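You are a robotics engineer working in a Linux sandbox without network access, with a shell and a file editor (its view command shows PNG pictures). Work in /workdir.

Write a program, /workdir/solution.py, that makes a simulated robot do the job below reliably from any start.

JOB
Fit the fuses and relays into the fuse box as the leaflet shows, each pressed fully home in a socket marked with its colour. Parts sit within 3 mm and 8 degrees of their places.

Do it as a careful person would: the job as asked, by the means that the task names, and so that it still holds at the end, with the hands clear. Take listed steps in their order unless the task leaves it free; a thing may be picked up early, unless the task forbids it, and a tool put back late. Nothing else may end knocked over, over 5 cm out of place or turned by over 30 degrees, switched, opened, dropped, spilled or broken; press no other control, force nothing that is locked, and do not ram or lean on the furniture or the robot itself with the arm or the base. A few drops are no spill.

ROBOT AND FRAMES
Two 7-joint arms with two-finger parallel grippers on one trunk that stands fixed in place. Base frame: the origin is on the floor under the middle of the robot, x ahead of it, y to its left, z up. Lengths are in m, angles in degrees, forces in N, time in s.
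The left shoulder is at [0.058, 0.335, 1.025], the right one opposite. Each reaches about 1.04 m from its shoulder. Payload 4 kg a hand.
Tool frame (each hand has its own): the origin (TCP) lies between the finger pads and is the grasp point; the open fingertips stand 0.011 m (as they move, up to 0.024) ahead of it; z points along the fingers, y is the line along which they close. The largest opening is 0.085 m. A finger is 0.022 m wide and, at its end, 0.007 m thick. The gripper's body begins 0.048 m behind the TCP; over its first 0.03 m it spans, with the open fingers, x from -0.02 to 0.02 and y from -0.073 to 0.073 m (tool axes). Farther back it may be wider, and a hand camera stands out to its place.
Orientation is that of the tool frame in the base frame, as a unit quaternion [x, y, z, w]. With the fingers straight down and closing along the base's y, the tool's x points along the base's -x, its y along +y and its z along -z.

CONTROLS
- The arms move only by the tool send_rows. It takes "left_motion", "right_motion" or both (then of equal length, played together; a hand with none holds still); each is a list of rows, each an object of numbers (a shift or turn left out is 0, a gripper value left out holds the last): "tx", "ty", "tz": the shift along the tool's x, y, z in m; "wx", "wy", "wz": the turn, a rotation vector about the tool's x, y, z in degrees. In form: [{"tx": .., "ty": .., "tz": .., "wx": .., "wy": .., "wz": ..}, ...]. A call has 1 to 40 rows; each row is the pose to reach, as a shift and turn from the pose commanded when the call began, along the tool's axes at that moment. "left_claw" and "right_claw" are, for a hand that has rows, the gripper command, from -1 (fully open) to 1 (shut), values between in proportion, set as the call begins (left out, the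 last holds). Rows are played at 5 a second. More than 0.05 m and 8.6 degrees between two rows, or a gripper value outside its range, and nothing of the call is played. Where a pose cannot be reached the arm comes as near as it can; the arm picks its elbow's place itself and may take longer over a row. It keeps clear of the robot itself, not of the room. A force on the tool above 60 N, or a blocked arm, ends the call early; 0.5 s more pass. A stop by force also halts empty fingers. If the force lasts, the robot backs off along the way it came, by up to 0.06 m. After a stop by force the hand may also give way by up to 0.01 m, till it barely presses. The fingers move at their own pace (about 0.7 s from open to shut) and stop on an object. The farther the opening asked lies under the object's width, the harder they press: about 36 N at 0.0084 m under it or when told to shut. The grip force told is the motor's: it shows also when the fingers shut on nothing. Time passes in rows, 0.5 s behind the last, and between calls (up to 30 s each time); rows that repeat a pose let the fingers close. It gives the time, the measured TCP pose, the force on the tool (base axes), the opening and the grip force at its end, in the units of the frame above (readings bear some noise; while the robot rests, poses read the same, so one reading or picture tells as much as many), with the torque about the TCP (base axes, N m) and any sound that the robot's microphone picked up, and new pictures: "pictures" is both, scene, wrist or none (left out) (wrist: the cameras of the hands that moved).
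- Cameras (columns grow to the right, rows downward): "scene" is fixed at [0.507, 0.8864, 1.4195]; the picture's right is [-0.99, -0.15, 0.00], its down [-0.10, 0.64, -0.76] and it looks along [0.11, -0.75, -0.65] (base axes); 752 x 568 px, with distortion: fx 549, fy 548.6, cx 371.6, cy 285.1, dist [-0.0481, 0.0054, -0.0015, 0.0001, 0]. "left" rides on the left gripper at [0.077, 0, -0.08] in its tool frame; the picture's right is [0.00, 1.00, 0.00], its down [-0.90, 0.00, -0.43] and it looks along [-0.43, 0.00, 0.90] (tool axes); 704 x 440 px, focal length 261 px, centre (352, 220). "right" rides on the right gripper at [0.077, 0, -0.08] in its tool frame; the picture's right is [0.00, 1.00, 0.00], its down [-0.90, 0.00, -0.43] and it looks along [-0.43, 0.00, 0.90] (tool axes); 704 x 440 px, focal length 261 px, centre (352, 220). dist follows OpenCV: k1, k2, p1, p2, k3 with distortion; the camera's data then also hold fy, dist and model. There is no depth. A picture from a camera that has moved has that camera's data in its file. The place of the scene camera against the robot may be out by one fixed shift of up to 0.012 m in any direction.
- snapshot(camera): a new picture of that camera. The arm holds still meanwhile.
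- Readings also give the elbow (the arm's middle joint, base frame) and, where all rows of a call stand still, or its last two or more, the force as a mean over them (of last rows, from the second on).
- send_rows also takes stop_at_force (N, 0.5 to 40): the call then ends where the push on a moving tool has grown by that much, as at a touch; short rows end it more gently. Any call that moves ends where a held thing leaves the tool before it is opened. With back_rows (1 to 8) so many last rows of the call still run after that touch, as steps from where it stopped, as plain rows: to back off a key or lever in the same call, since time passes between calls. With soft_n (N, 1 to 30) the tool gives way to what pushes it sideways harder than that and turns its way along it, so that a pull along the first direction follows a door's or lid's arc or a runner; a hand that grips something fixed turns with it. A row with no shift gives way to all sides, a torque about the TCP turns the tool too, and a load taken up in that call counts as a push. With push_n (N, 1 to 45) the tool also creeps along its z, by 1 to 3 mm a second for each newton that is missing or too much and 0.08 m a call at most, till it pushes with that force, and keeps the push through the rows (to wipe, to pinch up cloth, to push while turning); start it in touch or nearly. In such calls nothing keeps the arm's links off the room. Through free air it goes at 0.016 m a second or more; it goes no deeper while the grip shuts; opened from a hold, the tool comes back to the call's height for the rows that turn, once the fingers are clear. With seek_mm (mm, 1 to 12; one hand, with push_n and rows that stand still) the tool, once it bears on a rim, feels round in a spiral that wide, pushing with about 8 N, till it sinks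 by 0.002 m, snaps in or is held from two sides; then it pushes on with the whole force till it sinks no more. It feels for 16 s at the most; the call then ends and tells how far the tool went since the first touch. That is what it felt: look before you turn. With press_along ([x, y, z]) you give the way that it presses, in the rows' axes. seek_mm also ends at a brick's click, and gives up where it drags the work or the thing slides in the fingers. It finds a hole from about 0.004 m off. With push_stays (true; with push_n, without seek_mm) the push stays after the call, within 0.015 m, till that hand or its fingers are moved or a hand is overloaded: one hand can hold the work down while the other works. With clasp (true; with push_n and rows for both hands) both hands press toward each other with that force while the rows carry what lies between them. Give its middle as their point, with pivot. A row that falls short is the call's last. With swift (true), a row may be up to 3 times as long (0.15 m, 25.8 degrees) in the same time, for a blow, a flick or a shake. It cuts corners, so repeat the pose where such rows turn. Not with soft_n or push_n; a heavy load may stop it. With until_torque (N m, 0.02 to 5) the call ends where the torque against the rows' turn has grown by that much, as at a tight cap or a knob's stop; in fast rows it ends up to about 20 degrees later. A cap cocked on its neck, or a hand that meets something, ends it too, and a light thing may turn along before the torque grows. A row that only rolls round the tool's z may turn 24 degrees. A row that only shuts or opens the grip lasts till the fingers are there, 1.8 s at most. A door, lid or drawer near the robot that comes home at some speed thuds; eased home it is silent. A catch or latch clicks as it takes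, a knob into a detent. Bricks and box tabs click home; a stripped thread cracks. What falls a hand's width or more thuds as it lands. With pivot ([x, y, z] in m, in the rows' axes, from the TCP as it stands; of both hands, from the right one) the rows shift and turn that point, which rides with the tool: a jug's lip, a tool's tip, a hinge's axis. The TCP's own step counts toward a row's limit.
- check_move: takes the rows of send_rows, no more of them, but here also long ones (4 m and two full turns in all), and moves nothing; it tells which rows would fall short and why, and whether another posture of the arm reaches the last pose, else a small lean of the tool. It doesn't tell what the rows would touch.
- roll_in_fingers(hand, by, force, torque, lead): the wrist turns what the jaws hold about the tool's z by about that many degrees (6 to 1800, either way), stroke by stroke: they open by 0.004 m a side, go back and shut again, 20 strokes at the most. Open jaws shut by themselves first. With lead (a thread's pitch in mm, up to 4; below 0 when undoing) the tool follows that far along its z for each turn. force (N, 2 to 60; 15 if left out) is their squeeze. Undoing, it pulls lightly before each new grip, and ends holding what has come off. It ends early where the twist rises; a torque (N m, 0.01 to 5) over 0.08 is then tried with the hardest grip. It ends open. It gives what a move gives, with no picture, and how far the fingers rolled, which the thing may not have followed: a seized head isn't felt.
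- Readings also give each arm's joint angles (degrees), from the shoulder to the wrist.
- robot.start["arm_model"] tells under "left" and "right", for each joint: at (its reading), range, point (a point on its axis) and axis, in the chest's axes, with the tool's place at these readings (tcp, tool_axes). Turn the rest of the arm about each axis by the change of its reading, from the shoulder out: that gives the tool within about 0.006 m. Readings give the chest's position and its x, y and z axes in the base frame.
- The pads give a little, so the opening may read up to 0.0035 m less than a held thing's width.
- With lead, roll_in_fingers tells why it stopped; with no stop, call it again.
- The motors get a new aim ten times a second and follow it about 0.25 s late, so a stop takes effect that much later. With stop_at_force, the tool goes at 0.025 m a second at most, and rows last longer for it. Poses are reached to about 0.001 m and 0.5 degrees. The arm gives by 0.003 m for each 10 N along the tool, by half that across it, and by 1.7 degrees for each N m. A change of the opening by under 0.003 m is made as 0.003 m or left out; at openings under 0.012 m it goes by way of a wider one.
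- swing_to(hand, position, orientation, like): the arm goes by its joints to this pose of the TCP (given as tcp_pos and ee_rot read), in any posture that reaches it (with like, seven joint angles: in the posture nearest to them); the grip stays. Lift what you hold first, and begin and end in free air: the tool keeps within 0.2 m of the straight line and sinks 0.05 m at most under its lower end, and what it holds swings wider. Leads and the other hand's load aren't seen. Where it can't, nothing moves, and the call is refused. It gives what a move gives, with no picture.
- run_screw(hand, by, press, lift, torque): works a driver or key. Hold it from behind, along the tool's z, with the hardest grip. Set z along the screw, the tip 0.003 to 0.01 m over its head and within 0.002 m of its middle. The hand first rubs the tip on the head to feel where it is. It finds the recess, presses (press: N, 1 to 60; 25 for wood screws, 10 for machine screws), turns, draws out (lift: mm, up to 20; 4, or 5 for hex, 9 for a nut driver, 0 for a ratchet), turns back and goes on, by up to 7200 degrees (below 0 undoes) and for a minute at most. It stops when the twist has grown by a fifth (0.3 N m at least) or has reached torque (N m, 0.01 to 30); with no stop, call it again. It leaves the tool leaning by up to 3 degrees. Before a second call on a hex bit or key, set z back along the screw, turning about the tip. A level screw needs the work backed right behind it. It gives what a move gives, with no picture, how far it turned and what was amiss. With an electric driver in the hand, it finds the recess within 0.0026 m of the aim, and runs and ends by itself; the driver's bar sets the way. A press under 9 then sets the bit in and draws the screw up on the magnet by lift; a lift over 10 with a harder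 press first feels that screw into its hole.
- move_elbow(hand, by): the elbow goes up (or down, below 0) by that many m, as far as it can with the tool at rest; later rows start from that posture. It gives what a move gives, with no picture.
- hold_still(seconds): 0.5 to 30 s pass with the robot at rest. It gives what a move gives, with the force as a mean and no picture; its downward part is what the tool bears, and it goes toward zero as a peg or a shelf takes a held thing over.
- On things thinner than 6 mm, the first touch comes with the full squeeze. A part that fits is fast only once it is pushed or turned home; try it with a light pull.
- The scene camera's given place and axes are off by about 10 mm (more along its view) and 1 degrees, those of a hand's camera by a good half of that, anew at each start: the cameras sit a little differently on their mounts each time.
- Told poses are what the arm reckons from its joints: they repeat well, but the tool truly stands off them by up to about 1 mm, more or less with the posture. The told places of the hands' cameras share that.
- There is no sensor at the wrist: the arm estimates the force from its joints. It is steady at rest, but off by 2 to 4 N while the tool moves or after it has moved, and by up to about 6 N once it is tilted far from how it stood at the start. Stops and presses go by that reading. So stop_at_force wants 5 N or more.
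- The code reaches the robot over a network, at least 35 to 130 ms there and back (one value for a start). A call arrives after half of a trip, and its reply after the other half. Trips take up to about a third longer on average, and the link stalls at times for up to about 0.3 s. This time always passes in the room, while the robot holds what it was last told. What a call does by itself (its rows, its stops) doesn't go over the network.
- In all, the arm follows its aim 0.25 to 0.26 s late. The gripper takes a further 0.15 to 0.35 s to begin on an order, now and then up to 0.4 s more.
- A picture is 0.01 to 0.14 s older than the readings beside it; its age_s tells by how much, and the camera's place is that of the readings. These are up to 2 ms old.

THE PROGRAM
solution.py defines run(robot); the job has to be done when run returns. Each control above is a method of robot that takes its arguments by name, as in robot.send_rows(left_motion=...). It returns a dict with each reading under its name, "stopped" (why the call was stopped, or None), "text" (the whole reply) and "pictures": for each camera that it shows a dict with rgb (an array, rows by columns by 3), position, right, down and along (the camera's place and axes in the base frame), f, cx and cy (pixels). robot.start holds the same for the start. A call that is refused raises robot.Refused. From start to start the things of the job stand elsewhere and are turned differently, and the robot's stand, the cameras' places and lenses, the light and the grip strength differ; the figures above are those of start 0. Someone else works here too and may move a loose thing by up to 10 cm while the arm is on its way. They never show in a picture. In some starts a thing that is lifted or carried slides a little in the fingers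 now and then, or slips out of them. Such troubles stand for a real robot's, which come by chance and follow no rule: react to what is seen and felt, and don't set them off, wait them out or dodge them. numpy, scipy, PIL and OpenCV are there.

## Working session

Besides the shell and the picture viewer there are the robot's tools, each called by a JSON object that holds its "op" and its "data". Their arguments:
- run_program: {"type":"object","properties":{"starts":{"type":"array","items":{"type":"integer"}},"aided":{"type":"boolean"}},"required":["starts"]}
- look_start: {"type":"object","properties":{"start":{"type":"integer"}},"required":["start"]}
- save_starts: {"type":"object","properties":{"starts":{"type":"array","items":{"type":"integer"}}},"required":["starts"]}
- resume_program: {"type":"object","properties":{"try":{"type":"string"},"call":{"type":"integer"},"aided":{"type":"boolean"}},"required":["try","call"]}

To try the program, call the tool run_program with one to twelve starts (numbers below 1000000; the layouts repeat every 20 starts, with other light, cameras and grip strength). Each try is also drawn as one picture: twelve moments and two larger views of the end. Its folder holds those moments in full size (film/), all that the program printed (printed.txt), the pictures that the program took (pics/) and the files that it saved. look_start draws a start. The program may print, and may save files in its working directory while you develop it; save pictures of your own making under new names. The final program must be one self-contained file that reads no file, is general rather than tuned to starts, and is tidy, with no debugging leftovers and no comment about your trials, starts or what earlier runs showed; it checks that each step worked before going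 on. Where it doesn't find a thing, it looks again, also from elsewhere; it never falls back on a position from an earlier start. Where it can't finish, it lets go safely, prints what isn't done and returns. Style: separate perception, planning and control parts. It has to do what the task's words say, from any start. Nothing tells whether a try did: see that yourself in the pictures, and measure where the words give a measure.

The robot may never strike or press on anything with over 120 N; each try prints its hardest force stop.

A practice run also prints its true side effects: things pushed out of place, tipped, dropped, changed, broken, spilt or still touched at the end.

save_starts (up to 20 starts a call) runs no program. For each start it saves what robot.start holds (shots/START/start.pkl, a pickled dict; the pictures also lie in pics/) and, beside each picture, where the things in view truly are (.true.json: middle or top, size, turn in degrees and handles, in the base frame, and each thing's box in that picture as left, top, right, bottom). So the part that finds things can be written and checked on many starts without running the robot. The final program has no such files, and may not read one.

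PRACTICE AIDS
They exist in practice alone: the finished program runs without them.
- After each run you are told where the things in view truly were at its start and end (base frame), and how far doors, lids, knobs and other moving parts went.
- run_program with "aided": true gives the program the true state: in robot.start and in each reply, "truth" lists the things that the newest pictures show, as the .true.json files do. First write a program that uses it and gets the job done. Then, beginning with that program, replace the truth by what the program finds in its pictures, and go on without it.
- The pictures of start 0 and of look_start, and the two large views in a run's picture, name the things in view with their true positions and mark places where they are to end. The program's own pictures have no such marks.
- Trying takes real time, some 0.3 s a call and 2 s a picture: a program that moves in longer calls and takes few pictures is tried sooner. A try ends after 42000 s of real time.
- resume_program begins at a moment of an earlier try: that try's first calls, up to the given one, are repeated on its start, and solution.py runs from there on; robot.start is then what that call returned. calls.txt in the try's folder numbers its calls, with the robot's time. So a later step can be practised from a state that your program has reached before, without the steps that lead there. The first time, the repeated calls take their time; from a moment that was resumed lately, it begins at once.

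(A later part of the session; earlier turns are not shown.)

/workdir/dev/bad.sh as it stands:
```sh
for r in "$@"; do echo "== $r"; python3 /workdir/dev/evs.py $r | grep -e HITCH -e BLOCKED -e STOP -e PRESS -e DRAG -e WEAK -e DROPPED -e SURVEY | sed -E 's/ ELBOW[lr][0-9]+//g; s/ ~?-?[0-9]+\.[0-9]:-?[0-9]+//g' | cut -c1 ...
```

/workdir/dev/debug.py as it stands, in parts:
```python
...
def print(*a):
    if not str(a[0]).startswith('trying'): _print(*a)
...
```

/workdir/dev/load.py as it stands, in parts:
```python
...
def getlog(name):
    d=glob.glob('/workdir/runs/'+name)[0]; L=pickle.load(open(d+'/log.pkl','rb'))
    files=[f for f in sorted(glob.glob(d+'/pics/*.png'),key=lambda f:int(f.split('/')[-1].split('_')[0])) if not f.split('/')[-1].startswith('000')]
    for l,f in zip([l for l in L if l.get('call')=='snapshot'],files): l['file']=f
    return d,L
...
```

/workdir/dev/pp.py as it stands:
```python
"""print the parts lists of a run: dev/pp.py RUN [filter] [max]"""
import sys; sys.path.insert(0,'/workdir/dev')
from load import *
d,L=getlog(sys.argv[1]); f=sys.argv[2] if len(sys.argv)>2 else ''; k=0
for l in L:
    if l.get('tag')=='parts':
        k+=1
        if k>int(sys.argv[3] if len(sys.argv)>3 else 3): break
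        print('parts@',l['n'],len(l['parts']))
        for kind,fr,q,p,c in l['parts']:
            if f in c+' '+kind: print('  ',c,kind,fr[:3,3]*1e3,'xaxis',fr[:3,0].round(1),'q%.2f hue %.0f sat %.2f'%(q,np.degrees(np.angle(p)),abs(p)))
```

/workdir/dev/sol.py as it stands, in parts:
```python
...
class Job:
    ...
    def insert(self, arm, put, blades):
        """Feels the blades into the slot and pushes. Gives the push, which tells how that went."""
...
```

{"op": "run_program", "data": {"starts": [501,505,511,513,515,518]}}

```text
start 501: the program ran to its end; ended at 2283 s after 1705 calls; force stops 0; side effects: none; picture: runs/023_start501/film.png
truly, at the start (base frame, m): ten amp fuse middle [0.643, 0.338, 0.748], turned -1.0 degrees; fifteen amp fuse middle [0.703, 0.265, 0.748], turned -45.0 degrees; five amp fuse middle [0.778, 0.343, 0.748], turned 11.0 degrees; twenty amp fuse middle [0.702, 0.215, 0.748], turned -170.0 degrees; thirty amp fuse middle [0.571, 0.126, 0.748], turned -65.0 degrees; fifteen amp fuse middle [0.685, 0.31, 0.748], turned -177.0 degrees; ten amp fuse middle [0.584, 0.337, 0.748], turned 13.0 degrees; thirty amp fuse middle [0.57, 0.085, 0.748], turned 142.0 degrees; five amp fuse middle [0.691, 0.146, 0.748], turned 71.0 degrees; twenty amp fuse middle [0.625, 0.191, 0.748], turned 106.0 degrees; large forty amp fuse middle [0.526, -0.067, 0.755], turned 0.0 degrees; large sixty amp fuse middle [0.638, -0.42, 0.749], turned 145.0 degrees; large fifty amp fuse middle [0.793, -0.2, 0.749], turned 34.0 degrees; large forty amp fuse middle [0.653, -0.36, 0.749], turned -37.0 degrees; horn relay middle [0.556, -0.244, 0.759], turned -3.0 degrees; fan relay middle [0.722, -0.327, 0.759], turned -111.0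 degrees
truly, at the end (base frame, m): ten amp fuse middle [0.684, 0.044, 0.794], turned -91.0 degrees; fifteen amp fuse middle [0.79, 0.267, 0.748], turned -100.0 degrees; five amp fuse middle [0.685, -0.008, 0.794], turned -90.0 degrees; twenty amp fuse middle [0.685, -0.034, 0.795], turned -90.0 degrees; thirty amp fuse middle [0.638, -0.034, 0.794], turned -90.0 degrees; fifteen amp fuse middle [0.684, 0.07, 0.794], turned 91.0 degrees; ten amp fuse middle [0.584, 0.337, 0.748], turned 13.0 degrees; thirty amp fuse middle [0.684, 0.018, 0.794], turned 90.0 degrees; five amp fuse middle [0.638, 0.018, 0.794], turned 90.0 degrees; twenty amp fuse middle [0.638, -0.008, 0.795], turned 90.0 degrees; large forty amp fuse middle [0.69, -0.116, 0.802], turned -90.0 degrees; large sixty amp fuse middle [0.641, -0.116, 0.802], turned -90.0 degrees; large fifty amp fuse middle [0.69, -0.086, 0.802], turned -90.0 degrees; large forty amp fuse middle [0.64, -0.086, 0.802], turned -91.0 degrees; horn relay middle [0.742, 0.06, 0.804], turned 180.0 degrees; fan relay middle [0.742, 0.0, 0.805], turned -180.0 degrees
not done: blue fuse (step 5)
not done: red fuse (step 5)
too many hitches
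calls 1705 cpu 251 wall 2865 hitches 18

start 505: the program ran to its end; ended at 2177 s after 1706 calls; force stops 0; side effects: none; picture: runs/023_start505/film.png
truly, at the start (base frame, m): ten amp fuse middle [0.755, 0.295, 0.748], turned 29.0 degrees; fifteen amp fuse middle [0.573, 0.21, 0.748], turned -11.0 degrees; five amp fuse middle [0.548, 0.467, 0.748], turned 13.0 degrees; twenty amp fuse middle [0.544, 0.415, 0.748], turned -111.0 degrees; thirty amp fuse middle [0.59, 0.302, 0.748], turned 90.0 degrees; fifteen amp fuse middle [0.805, 0.311, 0.748], turned -164.0 degrees; ten amp fuse middle [0.772, 0.329, 0.748], turned -158.0 degrees; thirty amp fuse middle [0.765, 0.36, 0.748], turned -107.0 degrees; five amp fuse middle [0.617, 0.494, 0.748], turned 38.0 degrees; twenty amp fuse middle [0.814, 0.197, 0.748], turned -152.0 degrees; large forty amp fuse middle [0.753, -0.272, 0.749], turned 45.0 degrees; large sixty amp fuse middle [0.643, -0.074, 0.749], turned -8.0 degrees; large fifty amp fuse middle [0.584, -0.138, 0.749], turned -106.0 degrees; large forty amp fuse middle [0.546, -0.292, 0.762], turned 83.0 degrees; horn relay middle [0.822, 0.1, 0.759], turned -10.0 degrees; fan relay middle [0.539, -0.336, 0.754], turned -14.0 degrees
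truly, at the end (base frame, m): ten amp fuse middle [0.684, 0.194, 0.794], turned -90.0 degrees; fifteen amp fuse middle [0.684, 0.22, 0.794], turned -90.0 degrees; five amp fuse middle [0.684, 0.142, 0.794], turned 91.0 degrees; twenty amp fuse middle [0.663, 0.121, 0.786], turned -103.0 degrees; thirty amp fuse middle [0.684, 0.168, 0.794], turned 90.0 degrees; fifteen amp fuse middle [0.805, 0.311, 0.748], turned -164.0 degrees; ten amp fuse middle [0.773, 0.329, 0.748], turned -158.0 degrees; thirty amp fuse middle [0.638, 0.116, 0.794], turned 90.0 degrees; five amp fuse middle [0.562, 0.446, 0.748], turned -99.0 degrees; twenty amp fuse middle [0.684, 0.116, 0.794], turned 89.0 degrees; large forty amp fuse middle [0.69, 0.034, 0.801], turned -90.0 degrees; large sixty amp fuse middle [0.64, 0.034, 0.802], turned -90.0 degrees; large fifty amp fuse middle [0.691, 0.064, 0.802], turned -90.0 degrees; large forty amp fuse middle [0.641, 0.064, 0.801], turned -90.0 degrees; horn relay middle [0.742, 0.21, 0.804], turned -179.0 degrees; fan relay middle [0.742, 0.15, 0.804], turned -180.0 degrees
too many hitches
calls 1706 cpu 333 wall 2867 hitches 23

start 511: the program ran to its end; ended at 1860 s after 1376 calls; force stops 0; side effects: none; picture: runs/023_start511/film.png
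truly, at the start (base frame, m): ten amp fuse middle [0.609, 0.182, 0.748], turned 5.0 degrees; fifteen amp fuse middle [0.623, 0.415, 0.748], turned 148.0 degrees; five amp fuse middle [0.821, 0.458, 0.748], turned 33.0 degrees; twenty amp fuse middle [0.656, 0.519, 0.748], turned -73.0 degrees; thirty amp fuse middle [0.709, 0.583, 0.743], turned 133.0 degrees; fifteen amp fuse middle [0.607, 0.271, 0.748], turned 126.0 degrees; ten amp fuse middle [0.569, 0.212, 0.743], turned 69.0 degrees; thirty amp fuse middle [0.744, 0.303, 0.748], turned 152.0 degrees; five amp fuse middle [0.758, 0.555, 0.743], turned 98.0 degrees; twenty amp fuse middle [0.691, 0.363, 0.748], turned -52.0 degrees; large forty amp fuse middle [0.691, -0.055, 0.749], turned 97.0 degrees; large sixty amp fuse middle [0.815, -0.18, 0.749], turned 174.0 degrees; large fifty amp fuse middle [0.701, -0.254, 0.749], turned 154.0 degrees; large forty amp fuse middle [0.618, -0.039, 0.749], turned 174.0 degrees; horn relay middle [0.565, -0.014, 0.754], turned -107.0 degrees; fan relay middle [0.6, -0.169, 0.759], turned 108.0 degrees
truly, at the end (base frame, m): ten amp fuse middle [0.735, 0.194, 0.794], turned 90.0 degrees; fifteen amp fuse middle [0.735, 0.22, 0.794], turned 90.0 degrees; five amp fuse middle [0.735, 0.142, 0.794], turned 90.0 degrees; twenty amp fuse middle [0.734, 0.116, 0.794], turned 90.0 degrees; thirty amp fuse middle [0.689, 0.116, 0.794], turned 90.0 degrees; fifteen amp fuse middle [0.688, 0.194, 0.794], turned 90.0 degrees; ten amp fuse middle [0.689, 0.22, 0.794], turned 90.0 degrees; thirty amp fuse middle [0.735, 0.168, 0.794], turned 90.0 degrees; five amp fuse middle [0.689, 0.168, 0.794], turned 90.0 degrees; twenty amp fuse middle [0.688, 0.142, 0.794], turned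 90.0 degrees; large forty amp fuse middle [0.741, 0.034, 0.802], turned -90.0 degrees; large sixty amp fuse middle [0.69, 0.034, 0.801], turned -90.0 degrees; large fifty amp fuse middle [0.741, 0.064, 0.802], turned -90.0 degrees; large forty amp fuse middle [0.691, 0.064, 0.801], turned -91.0 degrees; horn relay middle [0.792, 0.21, 0.804], turned -180.0 degrees; fan relay middle [0.792, 0.15, 0.804], turned 179.0 degrees
not done: yellow relay (step 2)
calls 1376 cpu 288 wall 2482 hitches 2

start 513: the program ran to its end; ended at 2204 s after 1706 calls; force stops 0; side effects: none; picture: runs/023_start513/film.png
truly, at the start (base frame, m): ten amp fuse middle [0.629, 0.058, 0.748], turned -169.0 degrees; fifteen amp fuse middle [0.702, 0.088, 0.748], turned 179.0 degrees; five amp fuse middle [0.56, 0.209, 0.748], turned -158.0 degrees; twenty amp fuse middle [0.582, 0.123, 0.748], turned 16.0 degrees; thirty amp fuse middle [0.638, 0.237, 0.748], turned -31.0 degrees; fifteen amp fuse middle [0.813, 0.028, 0.748], turned 103.0 degrees; ten amp fuse middle [0.735, 0.276, 0.748], turned 80.0 degrees; thirty amp fuse middle [0.504, 0.112, 0.743], turned 75.0 degrees; five amp fuse middle [0.821, 0.163, 0.748], turned 36.0 degrees; twenty amp fuse middle [0.755, 0.244, 0.748], turned 99.0 degrees; large forty amp fuse middle [0.761, -0.428, 0.749], turned -124.0 degrees; large sixty amp fuse middle [0.726, -0.435, 0.749], turned -99.0 degrees; large fifty amp fuse middle [0.641, -0.426, 0.749], turned -138.0 degrees; large forty amp fuse middle [0.781, -0.606, 0.744], turned -96.0 degrees; horn relay middle [0.76, -0.334, 0.759], turned 75.0 degrees; fan relay middle [0.561, -0.454, 0.759], turned 42.0 degrees
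truly, at the end (base frame, m): ten amp fuse middle [0.684, -0.056, 0.794], turned 91.0 degrees; fifteen amp fuse middle [0.685, -0.03, 0.794], turned 90.0 degrees; five amp fuse middle [0.639, -0.082, 0.794], turned 90.0 degrees; twenty amp fuse middle [0.684, -0.134, 0.794], turned 89.0 degrees; thirty amp fuse middle [0.638, -0.134, 0.794], turned 90.0 degrees; fifteen amp fuse middle [0.766, -0.037, 0.786], turned -65.0 degrees; ten amp fuse middle [0.809, -0.11, 0.748], turned -178.0 degrees; thirty amp fuse middle [0.684, -0.082, 0.794], turned -90.0 degrees; five amp fuse middle [0.684, -0.108, 0.794], turned 90.0 degrees; twenty amp fuse middle [0.638, -0.108, 0.794], turned 90.0 degrees; large forty amp fuse middle [0.641, -0.186, 0.801], turned -90.0 degrees; large sixty amp fuse middle [0.64, -0.216, 0.802], turned -90.0 degrees; large fifty amp fuse middle [0.69, -0.186, 0.801], turned -91.0 degrees; large forty amp fuse middle [0.691, -0.216, 0.801], turned -90.0 degrees; horn relay middle [0.742, -0.04, 0.804], turned 180.0 degrees; fan relay middle [0.742, -0.1, 0.804], turned -180.0 degrees
too many hitches
calls 1706 cpu 356 wall 2947 hitches 21

start 515: the program ran to its end; ended at 2337 s after 1719 calls; force stops 0; side effects: none; picture: runs/023_start515/film.png
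truly, at the start (base frame, m): ten amp fuse middle [0.58, 0.552, 0.743], turned 101.0 degrees; fifteen amp fuse middle [0.773, 0.457, 0.748], turned -48.0 degrees; five amp fuse middle [0.569, 0.346, 0.748], turned -19.0 degrees; twenty amp fuse middle [0.571, 0.485, 0.748], turned -170.0 degrees; thirty amp fuse middle [0.576, 0.287, 0.748], turned -80.0 degrees; fifteen amp fuse middle [0.545, 0.513, 0.748], turned 173.0 degrees; ten amp fuse middle [0.629, 0.328, 0.748], turned -98.0 degrees; thirty amp fuse middle [0.703, 0.488, 0.748], turned -160.0 degrees; five amp fuse middle [0.55, 0.47, 0.748], turned -176.0 degrees; twenty amp fuse middle [0.787, 0.428, 0.748], turned -55.0 degrees; large forty amp fuse middle [0.641, -0.274, 0.749], turned 107.0 degrees; large sixty amp fuse middle [0.556, -0.155, 0.749], turned -125.0 degrees; large fifty amp fuse middle [0.79, -0.118, 0.749], turned -67.0 degrees; large forty amp fuse middle [0.511, -0.048, 0.744], turned -174.0 degrees; horn relay middle [0.736, -0.082, 0.759], turned 38.0 degrees; fan relay middle [0.74, -0.172, 0.759], turned 76.0 degrees
truly, at the end (base frame, m): ten amp fuse middle [0.684, 0.194, 0.794], turned 90.0 degrees; fifteen amp fuse middle [0.646, 0.272, 0.755], turned 172.0 degrees; five amp fuse middle [0.684, 0.142, 0.794], turned 90.0 degrees; twenty amp fuse middle [0.685, 0.116, 0.794], turned 90.0 degrees; thirty amp fuse middle [0.685, 0.168, 0.794], turned 90.0 degrees; fifteen amp fuse middle [0.685, 0.22, 0.794], turned 90.0 degrees; ten amp fuse middle [0.629, 0.328, 0.748], turned -98.0 degrees; thirty amp fuse middle [0.639, 0.116, 0.794], turned 90.0 degrees; five amp fuse middle [0.564, 0.34, 0.748], turned -99.0 degrees; twenty amp fuse middle [0.842, 0.106, 0.755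], turned 81.0 degrees; large forty amp fuse middle [0.641, 0.064, 0.802], turned -91.0 degrees; large sixty amp fuse middle [0.64, 0.034, 0.801], turned -90.0 degrees; large fifty amp fuse middle [0.69, 0.064, 0.802], turned -90.0 degrees; large forty amp fuse middle [0.691, 0.034, 0.802], turned -90.0 degrees; horn relay middle [0.742, 0.21, 0.805], turned -90.0 degrees; fan relay middle [0.742, 0.15, 0.804], turned 180.0 degrees
not done: yellow fuse (step 5)
not done: tan fuse (step 5)
not done: blue fuse (step 5)
not done: red fuse (step 5)
too many hitches
calls 1719 cpu 314 wall 3039 hitches 20

start 518: the program ran to its end; ended at 2363 s after 1705 calls; force stops 0; side effects: none; picture: runs/023_start518/film.png
truly, at the start (base frame, m): ten amp fuse middle [0.577, 0.198, 0.748], turned 90.0 degrees; fifteen amp fuse middle [0.636, 0.389, 0.748], turned -78.0 degrees; five amp fuse middle [0.596, 0.397, 0.748], turned -33.0 degrees; twenty amp fuse middle [0.657, 0.421, 0.748], turned 26.0 degrees; thirty amp fuse middle [0.775, 0.332, 0.748], turned -132.0 degrees; fifteen amp fuse middle [0.645, 0.251, 0.748], turned 6.0 degrees; ten amp fuse middle [0.643, 0.217, 0.748], turned -148.0 degrees; thirty amp fuse middle [0.622, 0.217, 0.748], turned -89.0 degrees; five amp fuse middle [0.629, 0.467, 0.743], turned 13.0 degrees; twenty amp fuse middle [0.824, 0.326, 0.748], turned -63.0 degrees; large forty amp fuse middle [0.741, -0.262, 0.749], turned -139.0 degrees; large sixty amp fuse middle [0.688, -0.16, 0.762], turned -5.0 degrees; large fifty amp fuse middle [0.511, -0.317, 0.744], turned -172.0 degrees; large forty amp fuse middle [0.769, -0.225, 0.749], turned -98.0 degrees; horn relay middle [0.556, -0.06, 0.759], turned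 -73.0 degrees; fan relay middle [0.547, -0.125, 0.761], turned -13.0 degrees
truly, at the end (base frame, m): fifteen amp fuse middle [0.645, 0.251, 0.748], turned 6.0 degrees; ten amp fuse middle [0.645, 0.216, 0.748], turned -146.0 degrees; five amp fuse middle [0.566, 0.282, 0.748], turned 100.0 degrees
not done: yellow fuse (step 5)
not done: tan fuse (step 5)
not done: blue fuse (step 5)
not done: red fuse (step 5)
too many hitches
calls 1705 cpu 345 wall 3116 hitches 23
```

```bash
cd /workdir && export OMP_NUM_THREADS=1 OPENBLAS_NUM_THREADS=1; W=400 bash dev/bad.sh 023_start511; python3 dev/pp.py 023_start511 relay 6 | cut -c1-400
```

```text
== 023_start511
 SURVEY@86:18 
144 FIT yellow relay r (-45 -287 -1)[h106 t48 up>h0 t42 dn] hov0.77 0.4mm 0d low z-0.7 w27.9/27.8 tug3.6 DROPPED HITCH@161 the yellow relay slipped out of the fingers SURVEY@178:16 SURVEY@202:16 SURVEY@247:16 SURVEY@271:16 SURVEY@316:16 
558 FIT blue large fuse r (-57 -472 -23)[h60 t60 up>h90 t30 dn] hov0.73 0.2mm 0d low z0.0 w27.9/28.2 tug5.0 r51 l86 aim@578 0.65 (-0.3 -0.1 -0.7)(-0.0 0.1 0.0) WEAK BLOCKED miss(-0.0 -0.8 6.5) tug0.1 r196 l83 seat 6.2 0.81 WEAK PRESS(1.1 -1.3 5.8) STOP@605 PRESS*(1.6 -1.3 -0.7) 
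732 FIT red fuse l (-148 61 -18)[h5 t60 up>h-90 t30 dn] hov0.82 0.8mm 1d low z-0.2 w19.1/19.0 tug4.5 l115 r177 aim@752 0.68 (-0.2 -0.3 -0.4)(-0.0 -0.0 -0.0) WEAK BLOCKED miss(0.9 0.3 5.8) tug5.0 l114 r176 aim@762 0.67 (-0.2 -0.1 -0.0)(-0.0 -0.2 -0.0) BLOCKED miss(0.5 -0.5 5.8) tug5.8 l114 r181 aim@771 0.66 (0.1 0.0 0.2)(-0.0 -0.2 0.0) WEAK BLOCKED miss(0.4 0.7 4.6) tug5.3 l114 r175 aim@781 0.66 (-
1125 FIT blue fuse l (-125 136 -18)[h-90 t60 up>h-90 t30 dn] hov0.80 0.3mm 0d low z0.6 w19.1/19.0 tug5.5 l102 r156 aim@1145 0.64 (-0.0 -0.2 -0.6)(-0.0 -0.1 0.0) BLOCKED miss(0.8 0.2 5.4) tug5.0 l100 r160 aim@1156 0.66 (-0.1 -0.1 0.1)(-0.0 -0.2 0.0) WEAK BLOCKED miss(1.0 -0.6 5.5) tug5.1 l99 r157 aim@1166 0.63 (-0.2 -0.0 -0.2)(-0.0 -0.4 0.0)* IN miss(-0.6 0.6 -0.4) l177 r180 seat 0.3 0.73 
1196 FIT red fuse l (-133 86 -18)[h60 t60 up>h-90 t30 dn] hov0.79 0.9mm 1d low z0.4 w19.1/19.0 tug4.9 l67 r173 aim@1217 0.64 (-0.3 -0.2 -0.5)(-0.0 -0.1 0.0)* IN miss(0.6 -0.4 0.1) l149 r176 seat 0.3 0.75 SURVEY@1255:0 SURVEY@1300:0 SURVEY@1324:0 SURVEY@1372:0
parts@ 86 18
   purple relay [ 104.3 -209.9  -25.1] xaxis [ 0.4 -0.9  0. ] q0.75 hue -100 sat 0.42
   yellow relay [ -49.  -274.6  -25.1] xaxis [-0.3  1.  -0. ] q0.69 hue 43 sat 0.72
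   green relay [-138.4 -294.8  -25.1] xaxis [-0.  1. -0.] q0.75 hue 127 sat 0.50
   grey relay [-173.  -129.2  -30.1] xaxis [ 0.1 -1.   0. ] q0.69 hue 28 sat 0.09
parts@ 178 16
   green relay [-138.4 -294.8  -25.1] xaxis [-0.  1. -0.] q0.75 hue 127 sat 0.50
   grey relay [-173.  -129.2  -30.1] xaxis [ 0.1 -1.   0. ] q0.69 hue 28 sat 0.09
parts@ 202 16
   green relay [-138.4 -294.8  -25.1] xaxis [-0.  1. -0.] q0.75 hue 127 sat 0.50
   grey relay [-173.  -129.2  -30.1] xaxis [ 0.1 -1.   0. ] q0.69 hue 28 sat 0.09
parts@ 247 16
   green relay [-138.  -294.1  -25.1] xaxis [-0.  1. -0.] q0.69 hue 129 sat 0.55
   grey relay [-173.1 -128.1  -30.1] xaxis [ 0.1 -1.   0. ] q0.64 hue 21 sat 0.07
parts@ 271 16
   green relay [-138.  -294.1  -25.1] xaxis [-0.  1. -0.] q0.69 hue 129 sat 0.55
   grey relay [-173.1 -128.1  -30.1] xaxis [ 0.1 -1.   0. ] q0.64 hue 21 sat 0.07
parts@ 316 16
   green relay [-137.8 -294.   -25.1] xaxis [-0.  1.  0.] q0.71 hue 128 sat 0.52
   grey relay [-173.2 -128.5  -30.1] xaxis [ 0.1 -1.  -0. ] q0.61 hue 24 sat 0.08
```

View /workdir/runs/023_start511/film.png

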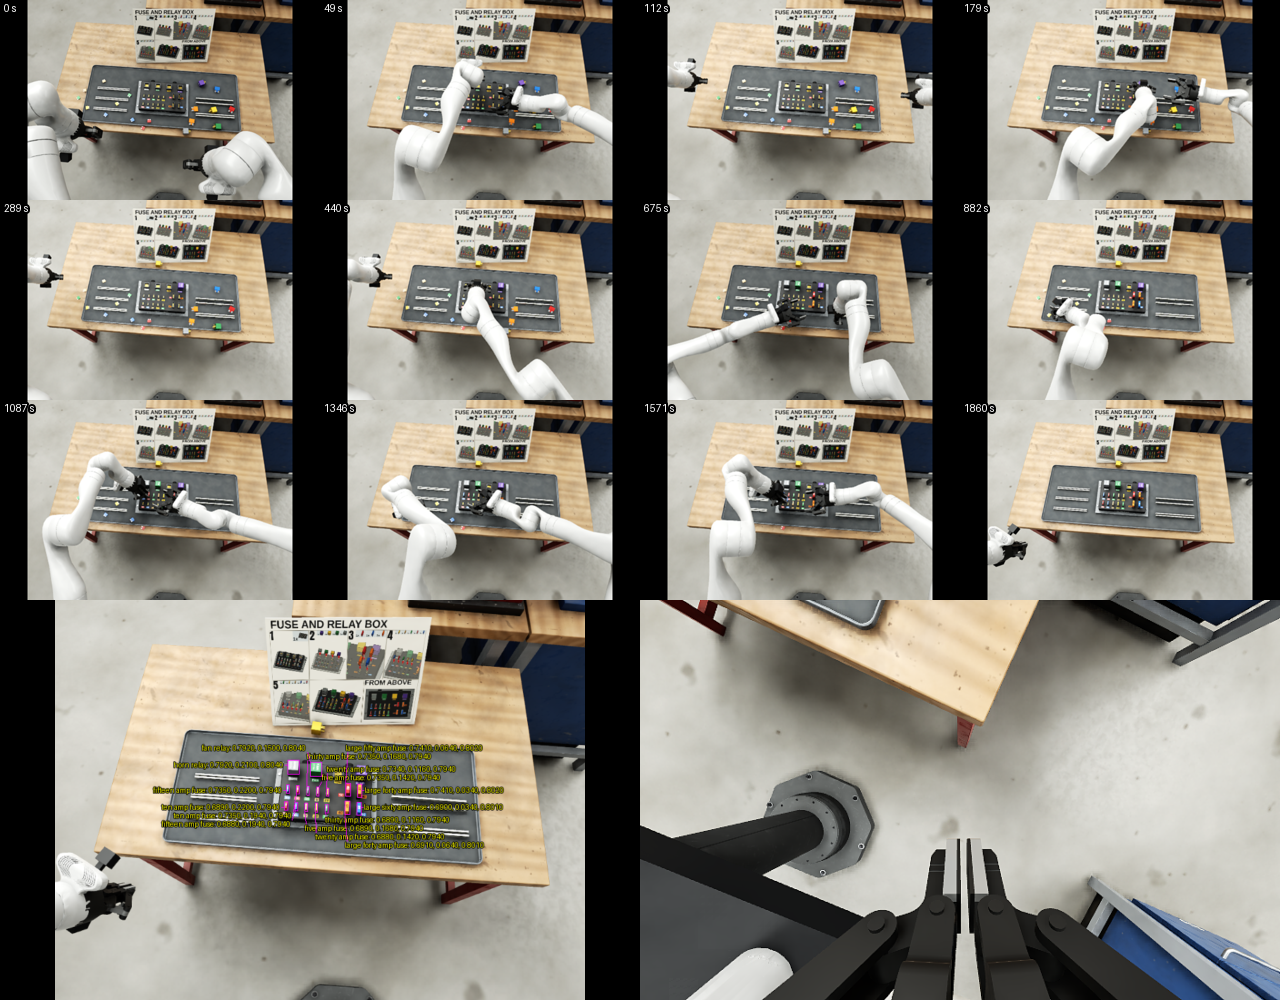

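```bash
cd /workdir && export OMP_NUM_THREADS=1 OPENBLAS_NUM_THREADS=1; for r in 501 505 513 515 518; do echo "== $r"; python3 dev/evs.py 023_start$r | grep -e HITCH -e DRAG | sed -E 's/ ELBOW[lr][0-9]+//g; s/ ~?-?[0-9]+\.[0-9]:-?[0-9]+//g; s/ the [a-z]+ (large )?(fuse|relay) slipped out of the fingers//; s/ hov[0-9.]+ [0-9.]+mm [0-9]+d low z-?[0-9.]+ w[0-9.\/]+ tug[0-9.]+ DROPPED HITCH@[0-9]+/ DROP/; s/\[h[^]]*\] DROP/ DROP/; s/SURVEY@[0-9]+:/S/g' | awk '{ if ($0 ~ / DROP/) { n=gsub(/ S[0-9]+/,"&"); printf "%s:drop(%d) ", $1, n } else print "\n" substr($0,1,250) }' | grep -v '^$'; done
```

```text
== 501
157:drop(1) 458:drop(1) 590:drop(1) 
622 DRAG yellow fuse l (17 8 31)[h-90 t25 up>h-90 t25 up] hov0.97 0.3mm 0d low z-0.0 drag(-0.2 -25.2 0.2) S10 
700:drop(1) 787:drop(1) 
820 DRAG green fuse r (-35 76 42)[h75 t25 up>h75 t25 up] hov0.78 0.2mm 3d low z1.3 drag(6.5 24.6 -3.6) S8 
849 MOVE green fuse l (-29 101 24)[h76 t2 up>h-3 t0 dn] hov0.92 0.3mm 3d low z-0.3 STOP@858 w15.2/24.9 HITCH@859 the green fuse could not be taken as planned S8 
875 MOVE green fuse l (-32 105 25)[h-27 t1 up>h-50 t0 up] hov0.96 0.5mm 1d low z-0.3 w18.8/22.7 tug5.0 STOP@886 HITCH@886 S8 S8 
977:drop(1) 
1009 MOVE red fuse l (22 95 26)[h-77 t4 up>h-33 t0 up] hov0.90 0.1mm 1d low z0.3 w14.8/24.9 HITCH@1019 the red fuse could not be taken as planned S7 
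1035 MOVE red fuse l (23 93 25)[h-78 t4 up>h-170 t0 dn] hov0.88 0.3mm 0d low z0.1 w15.2/22.7 HITCH@1045 the red fuse could not be taken as planned S7 
1061 MOVE red fuse l (23 91 25)[h-73 t4 dn>h-30 t0 up] hov0.86 0.6mm 2d low z-0.1 STOP@1071 w13.6/19.0 HITCH@1075 the red fuse could not be taken as planned S7 
1169:drop(1) 1278:drop(1) 1386:drop(1) 
1420 DRAG yellow fuse l (-32 28 31)[h-75 t25 up>h-75 t25 up] hov0.97 0.5mm 1d low z0.4 drag(5.0 -20.7 0.1) S4 HITCH@1449 there is no way to take the yellow fuse S4 HITCH@1464 there is no way to take the yellow fuse S4 HITCH@1479 there is no way to ta
1504 DRAG yellow fuse l (-28 17 31)[h-90 t25 up>h-90 t25 up] hov0.99 0.3mm 1d low z-0.2 drag(0.1 -24.6 -0.6) S4 
1534 MOVE yellow fuse l (-20 -10 25)[h-46 t3 dn>h-3 t0 dn] hov0.90 0.7mm 2d low z0.6 w15.2/24.9 HITCH@1546 the yellow fuse could not be taken as planned S4 
== 505
109 MOVE grey relay l (127 -19 -13)[h-7 t24 up>h-0 t24 up] hov0.26 11.4mm 90d HITCH@115 the grey relay is not where it was seen S18 
332 MOVE red large fuse r (-111 -259 -16)[h15 t10 up>h60 t10 up] hov0.68 0.7mm 0d low z0.7 w42.0/42.5 tug5.0 STOP@346 HITCH@346 the right arm did not get where it was sent (stopped in row 5 (right h S14 
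411:drop(1) 
684 FIT green fuse l (-141 -80 -17)[h-1 t62 up>h-90 t30 dn] hov0.79 2.0mm 1d low z-0.1 w19.3/19.0 tug5.3 l142 r189 aim@702 0.42 (0.0 0.1 0.6)(0.0 -0.1 -0.0) BLOCKED miss(1.8 -0.0 8.6) tug4.7 l141 r183 aim@711 0.40 (0.1 -0.0 0.4)(0.0 -0.1 0.0) BLOCKED
835:drop(1) 936:drop(1) 1015:drop(1) 
1048 MOVE green fuse l (8 -30 26)[h83 t10 dn>h-120 t54 up] hov0.82 0.3mm 1d HITCH@1054 the green fuse is not where it was seen S5 
1136:drop(1) 
1170 DRAG yellow fuse r (-30 8 31)[h90 t25 up>h90 t25 up] hov1.03 1.2mm 1d low z0.5 drag(-0.5 25.7 -0.6) S4 
1199 DRAG yellow fuse l (-28 45 31)[h-90 t25 up>h-90 t25 up] hov0.97 0.4mm 1d low z0.4 drag(1.1 -24.6 -0.2) S4 
1225 DRAG yellow fuse l (-28 24 31)[h-90 t25 up>h-90 t25 up] hov1.00 0.6mm 2d low z0.5 drag(-0.0 -25.5 -0.4) S4 HITCH@1250 there is no way to take the yellow fuse S4 HITCH@1266 there is no way to take the yellow fuse S4 HITCH@1281 there is no way to 
1353 DRAG yellow fuse l (-28 8 31)[h-90 t25 up>h-90 t25 up] hov1.01 0.5mm 1d HITCH@1359 there is no way to take the yellow fuse S4 
1401 FIT yellow fuse l (-133 334 -18)[h-60 t60 up>h-90 t30 dn] hov0.66 1.1mm 0d low z-0.1 w19.3/19.0 tug5.1 l169 r125 aim@1419 0.60 (0.0 -0.1 -0.0)(0.0 -0.1 0.0) BLOCKED miss(0.3 0.6 -2.7) tug4.9 HITCH@1435 the yellow fuse did not go into its socket 
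1458 FIT yellow fuse l (-133 335 -15)[h-61 t48 up>h-90 t42 dn] hov0.78 0.6mm 0d low z0.3 w19.3/19.0 tug5.6 l179 r168 aim@1477 0.51 (0.6 0.2 -0.4)(-0.0 -0.1 0.0) BLOCKED miss(1.1 -0.3 -3.4) tug4.7 HITCH@1491 the yellow fuse did not go into its socket 
1526 FIT yellow fuse l (-135 340 -18)[h-60 t60 up>h-90 t30 dn] hov0.79 2.8mm 2d low z0.8 w19.3/19.0 tug5.2 l157 r135 aim@1544 0.60 (0.8 0.1 2.7)(-0.0 -0.0 0.0) WEAK BLOCKED miss(0.5 0.4 1.2) tug5.0 l164 r137 aim@1555 0.61 (0.1 0.1 0.2)(-0.0 -0.2 0.0)
1577 FIT yellow fuse l (-134 339 -15)[h-61 t48 up>h-90 t42 dn] hov0.75 0.7mm 1d low z0.5 w19.3/19.0 tug5.5 l182 r168 aim@1596 0.52 (0.2 0.2 -0.6)(0.0 -0.1 0.0) BLOCKED miss(0.9 -0.0 -3.1) tug4.6 HITCH@1610 the yellow fuse did not go into its socket l
1633 FIT yellow fuse l (-137 345 -16)[h-60 t60 up>h-90 t30 dn] hov0.76 4.7mm 3d HITCH@1640 there is no way to take the tan fuse S4 HITCH@1656 there is no way to take the tan fuse S4 HITCH@1673 there is no way to take the tan fuse S4 HITCH@1689 there 
== 513
127:drop(1) 
213 FIT yellow relay r (-51 -197 -3)[h99 t60 up>h0 t30 dn] hov0.28 11.0mm 81d HITCH@220 the yellow relay is not where it was seen S17 
473:drop(1) 593:drop(1) 653:drop(1) 810:drop(1) 894:drop(1) 982:drop(1) 
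1017 DRAG blue fuse r (43 121 38)[h0 t25 up>h0 t25 up] hov0.93 0.6mm 0d low z-0.4 drag(24.7 -0.1 -2.7) S6 
1044 DRAG blue fuse l (81 116 38)[h-45 t25 up>h-45 t25 up] hov0.84 0.7mm 2d low z3.7 HITCH@1054 the fingers met something beside the blue fuse S6 
1072 DRAG blue fuse l (83 114 39)[h-60 t25 up>h-60 t25 up] hov0.73 0.7mm 1d low z3.3 HITCH@1082 the fingers met something beside the blue fuse S6 
1100 DRAG blue fuse l (78 116 38)[h-30 t25 up>h-30 t25 up] hov0.84 0.5mm 3d low z0.3 drag(21.4 -12.4 -2.2) S6 HITCH@1129 there is no way to take the blue fuse S6 HITCH@1145 there is no way to take the blue fuse S6 HITCH@1160 there is no way to take t
1332 FIT blue fuse l (11 211 -5)[h-83 t16 dn>h-90 t30 dn] hov0.73 12.1mm 117d HITCH@1338 there is no way to take the blue fuse S6 HITCH@1355 there is no way to take the blue fuse S5 S6 
1500:drop(1) 
1689 FIT blue fuse l (-145 396 -6)[h24 t11 dn>h-90 t48 dn] hov0.56 4.4mm 81d HITCH@1696 the blue fuse is not where it was seen
== 515
224:drop(1) 
377 FIT orange large fuse r (-43 -409 -14)[h106 t48 up>h90 t42 dn] hov0.87 0.3mm 0d low z-0.4 w28.1/28.2 tug5.3 STOP@393 HITCH@393 the right arm did not get where it was sent (stopped in row 20 (right  S13 
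456 MOVE orange large fuse r (-175 -168 -20)[h8 t0 up>h-89 t0 dn] hov0.62 0.8mm 0d low z-0.0 w28.1/28.2 tug5.7 STOP@469 HITCH@469 the right arm did not get where it was sent (stopped in row 14 (right  S12 
551:drop(1) 642:drop(1) 
676 DRAG yellow fuse l (37 -1 45)[h0 t25 up>h0 t25 up] hov0.92 0.1mm 1d low z-0.1 drag(25.4 -1.1 0.4) S10 
701 DRAG yellow fuse l (59 1 45)[h0 t25 up>h0 t25 up] hov0.96 0.4mm 1d low z-0.5 drag(25.6 0.4 0.8) S10 
726 DRAG yellow fuse l (74 -0 45)[h-30 t25 up>h-30 t25 up] hov0.88 0.1mm 1d low z-0.2 drag(21.8 -12.6 -1.0) S10 
856:drop(1) 971:drop(1) 
1005 DRAG blue fuse l (23 94 44)[h90 t25 up>h90 t25 up] hov0.97 0.4mm 1d low z0.1 drag(-0.2 25.3 -1.5) S6 
1031 MOVE blue fuse l (23 117 25)[h-23 t6 up>h90 t6 up] hov0.97 0.3mm 1d low z1.0 w14.7/19.0 HITCH@1041 the blue fuse could not be taken as planned S6 
1057 MOVE blue fuse l (24 114 25)[h-34 t5 dn>h90 t6 dn] hov0.90 0.4mm 1d low z-0.5 w14.7/19.0 HITCH@1069 the blue fuse could not be taken as planned S6 
1086 DRAG blue fuse l (23 97 44)[h75 t25 up>h75 t25 up] hov0.95 0.2mm 2d low z0.5 drag(7.1 23.9 -2.8) S6 
1112 MOVE blue fuse l (20 116 26)[h-12 t15 dn>h90 t18 dn] hov0.90 0.3mm 2d low z-0.4 w18.9/19.0 tug4.8 STOP@1126 HITCH@1126 the left arm did not get where it was sent (stopped in row 10 (left ha S6 
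1208:drop(1) 
1260 FIT green fuse l (-133 -34 -18)[h60 t60 up>h-90 t30 dn] hov0.80 0.4mm 0d low z0.1 w19.1/19.0 tug5.2 l153 r105 aim@1278 0.62 (-0.0 -0.1 -0.1)(-0.0 -0.1 -0.0) WEAK BLOCKED miss(0.8 0.3 4.8) tug5.3 l144 r106 aim@1288 0.61 (0.0 0.0 0.1)(-0.0 -0.1 -0
1424 FIT yellow fuse l (-139 308 -18)[h-30 t60 up>h-90 t30 dn] hov0.73 0.7mm 0d low z-0.0 w19.1/19.0 tug4.9 l155 r143 aim@1443 0.67 (0.1 -0.0 0.1)(-0.0 -0.1 0.0) BLOCKED miss(0.2 -0.3 -3.5) tug4.3 HITCH@1456 the yellow fuse did not go into its socket
1479 FIT yellow fuse l (-141 310 -15)[h-30 t48 up>h-90 t42 dn] hov0.79 0.4mm 0d low z0.0 w19.1/19.0 tug5.2 l143 r147 aim@1500 0.67 (0.2 0.1 0.2)(-0.0 -0.3 0.0) WEAK BLOCKED miss(-0.5 -0.2 0.5) tug4.7 l147 r147 aim@1511 0.66 (-0.0 0.0 -0.3)(0.0 -0.2 0
1546 FIT yellow fuse l (-145 312 -17)[h-30 t60 up>h-90 t30 dn] hov0.76 0.1mm 0d low z0.0 w19.1/19.0 tug4.9 l147 r137 aim@1564 0.68 (0.2 -0.0 -0.1)(0.0 -0.2 -0.0) WEAK BLOCKED miss(0.0 -0.1 0.8) tug4.1 l143 r135 aim@1575 0.67 (-0.0 -0.0 0.0)(0.0 -0.1 
1631 FIT yellow fuse l (-133 233 -18)[h-60 t60 up>h-90 t30 dn] hov0.79 0.7mm 0d low z-0.4 w19.1/19.0 tug4.7 l146 r148 aim@1650 0.65 (0.3 0.0 0.1)(0.0 -0.2 -0.0) BLOCKED miss(0.1 0.4 -2.3) tug4.6 HITCH@1666 the yellow fuse did not go into its socket l
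== 518
202:drop(1) 327:drop(1) 459:drop(1) 573:drop(1) 
605 MOVE yellow fuse l (16 -16 25)[h-30 t10 up>h-150 t10 up] hov0.98 0.4mm 2d low z0.5 w14.8/24.9 HITCH@615 the yellow fuse could not be taken as planned S10 
631 MOVE yellow fuse l (14 -12 26)[h-2 t11 up>h-60 t10 up] hov0.96 0.9mm 1d low z-0.2 w18.4/19.0 tug5.4 STOP@642 HITCH@642 S10 S10 
673 DRAG yellow fuse l (15 12 30)[h-30 t25 up>h-30 t25 up] hov1.05 0.3mm 1d low z0.8 drag(21.0 -11.1 0.9) S10 HITCH@698 there is no way to take the yellow fuse S10 HITCH@713 there is no way to take the yellow fuse S10 HITCH@728 there is no way to tak
898:drop(1) 1017:drop(3) 
1083 DRAG green fuse l (-19 74 38)[h-105 t25 up>h-105 t25 up] hov1.02 0.4mm 1d low z0.1 drag(-6.2 -24.7 -2.2) S8 
1108 DRAG green fuse l (-25 75 31)[h-105 t25 up>h-105 t25 up] hov0.98 0.3mm 1d low z-0.0 drag(-6.7 -23.8 0.7) S8 
1249 DRAG green fuse l (-67 208 -8)[h-90 t25 up>h-90 t25 up] hov0.75 0.8mm 1d low z0.6 drag(1.3 -21.1 1.1) S5 
1294 FIT green fuse l (-133 146 -18)[h60 t60 up>h-90 t30 dn] hov0.82 0.3mm 0d low z0.0 w19.2/19.0 tug4.7 l172 r114 aim@1313 0.61 (-0.2 -0.0 -0.4)(0.0 -0.1 0.0)* IN miss(0.8 -0.3 0.4) l179 r148 seat 0.2 0.68 HITCH@1324 there is no way to take the yell
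1368 FIT yellow fuse l (-139 388 -18)[h-30 t60 up>h-90 t30 dn] hov0.69 0.9mm 1d low z-0.0 w19.2/19.0 tug4.7 l170 r122 aim@1387 0.66 (-0.1 0.1 -0.4)(-0.0 -0.0 0.0) BLOCKED miss(0.3 0.1 -2.1) tug5.0 HITCH@1403 the yellow fuse did not go into its socket
1426 FIT yellow fuse l (-139 387 -15)[h-31 t48 up>h-90 t42 dn] hov0.81 0.2mm 0d low z0.1 w19.2/19.0 tug4.8 l173 r172 aim@1447 0.67 (0.1 -0.1 -0.4)(0.0 -0.0 0.0) BLOCKED miss(0.4 0.7 -2.4) tug5.0 HITCH@1463 the yellow fuse did not go into its socket l
1503 FIT yellow fuse l (-138 348 -18)[h-30 t60 up>h-90 t30 dn] hov0.82 0.8mm 0d low z0.5 w19.2/19.0 tug4.9 l179 r135 aim@1521 0.67 (-0.0 -0.1 -0.3)(0.0 -0.1 0.0) BLOCKED miss(0.8 -0.1 -3.2) tug4.2 HITCH@1535 the yellow fuse did not go into its socket
1558 FIT yellow fuse l (-140 348 -15)[h-30 t48 up>h-90 t42 dn] hov0.77 0.2mm 0d low z-0.0 w19.2/19.0 tug4.6 l164 r137 aim@1576 0.69 (0.2 -0.1 -0.8)(0.0 -0.1 -0.0) BLOCKED miss(0.2 0.1 -2.8) tug4.2 HITCH@1589 the yellow fuse did not go into its socket
1616 FIT yellow fuse l (-144 351 -18)[h-30 t60 up>h-90 t30 dn] hov0.70 0.7mm 1d low z-0.0 w19.2/19.0 tug5.2 l168 r130 aim@1635 0.66 (-0.2 -0.0 -0.3)(0.0 -0.1 0.0) BLOCKED miss(-0.0 0.2 -2.3) tug5.5 HITCH@1651 the yellow fuse did not go into its socke
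```

```bash
cd /workdir && export OMP_NUM_THREADS=1 OPENBLAS_NUM_THREADS=1; python3 - <<'E'
import sys; sys.path.insert(0,'dev')
from load import *
for r,lo,hi in (('505',1130,1460),('515',640,1430),('518',1290,1430)):
    print('==',r); last=None
    for l in getlog('023_start'+r)[1]:
        if l.get('tag')=='parts' and (lo<=l['n']<=hi or last is None):
            s=[(p[4][0],tuple((p[1][:3,3]*1e3/4).round()*4)) for p in l['parts'] if p[0]=='fuse' and p[4] in('tan','yellow')]
            if s!=last: print(l['n'],*['%s(%d %d %d) q%.2f h%d s%.2f;'%(p[4],*(p[1][:3,3]*1e3),p[2],np.degrees(np.angle(p[3])),abs(p[3])) for p in l['parts'] if p[0]=='fuse' and p[4] in('tan','yellow')])
            last=s
E
```

```text
== 505
92 yellow(128 78 -36) q0.81 h56 s0.62; tan(-143 346 -36) q0.72 h35 s0.42; yellow(-143 298 -36) q0.75 h52 s0.60; tan(-73 372 -36) q0.66 h36 s0.44;
1170 yellow(-25 16 2) q0.84 h52 s0.71; tan(-73 372 -36) q0.66 h36 s0.44;
1199 yellow(-25 37 2) q0.95 h56 s0.64; tan(-73 372 -36) q0.66 h36 s0.44;
1225 yellow(-25 15 2) q0.84 h52 s0.69; tan(-73 372 -36) q0.66 h36 s0.44;
1250 yellow(-25 0 2) q0.76 h56 s0.66; tan(-73 372 -36) q0.66 h36 s0.44;
1266 yellow(-25 0 1) q0.71 h54 s0.65; tan(-73 372 -36) q0.66 h36 s0.44;
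1281 yellow(-25 0 2) q0.65 h58 s0.56; tan(-73 372 -36) q0.66 h36 s0.44;
1384 yellow(-73 372 -36) q0.66 h36 s0.44; tan(-10 -188 -32) q0.52 h49 s0.07;
1458 yellow(-125 322 -36) q0.76 h45 s0.31; tan(-10 -188 -32) q0.52 h49 s0.07;
== 515
92 yellow(-115 366 -36) q0.84 h46 s0.66; tan(-135 350 -36) q0.85 h33 s0.45; yellow(96 311 -36) q0.77 h47 s0.63; tan(-122 227 -36) q0.72 h37 s0.40;
676 yellow(-115 366 -36) q0.84 h46 s0.66; tan(-135 350 -36) q0.85 h33 s0.45; yellow(45 -3 9) q0.86 h44 s0.77; tan(-122 227 -36) q0.72 h37 s0.40;
701 yellow(-115 366 -36) q0.84 h46 s0.66; tan(-135 350 -36) q0.85 h33 s0.45; yellow(67 -4 9) q0.87 h45 s0.77; tan(-122 227 -36) q0.72 h37 s0.40;
726 yellow(81 -4 9) q0.94 h45 s0.68; tan(-135 350 -36) q0.85 h33 s0.45; yellow(-115 366 -36) q0.84 h46 s0.66; tan(-122 227 -36) q0.72 h37 s0.40;
751 yellow(-115 366 -36) q0.84 h46 s0.66; tan(-135 350 -36) q0.85 h33 s0.45; yellow(153 -13 -26) q0.58 h45 s0.59; tan(-122 227 -36) q0.72 h37 s0.40;
892 yellow(153 -13 -26) q0.58 h45 s0.59; tan(-135 350 -36) q0.85 h33 s0.45;
1317 yellow(156 -14 -29) q0.67 h44 s0.68; tan(-135 350 -36) q0.85 h33 s0.45;
1332 yellow(157 -13 -29) q0.63 h44 s0.69; tan(-135 350 -36) q0.85 h33 s0.45;
1358 yellow(157 -14 -29) q0.51 h45 s0.67; tan(-135 350 -36) q0.85 h33 s0.45;
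1407 yellow(-135 350 -36) q0.85 h33 s0.45; tan(14 -189 -31) q0.49 h46 s0.08;
== 518
93 yellow(-35 399 -36) q0.69 h47 s0.72; tan(-95 378 -36) q0.75 h36 s0.45; yellow(133 308 -36) q0.76 h46 s0.67; tan(-62 445 -41) q0.69 h31 s0.60;
1351 yellow(-62 445 -41) q0.69 h31 s0.60; tan(13 -189 -31) q0.48 h43 s0.09;
1426 yellow(-126 379 -36) q0.71 h38 s0.44; tan(13 -189 -31) q0.48 h43 s0.09;
```

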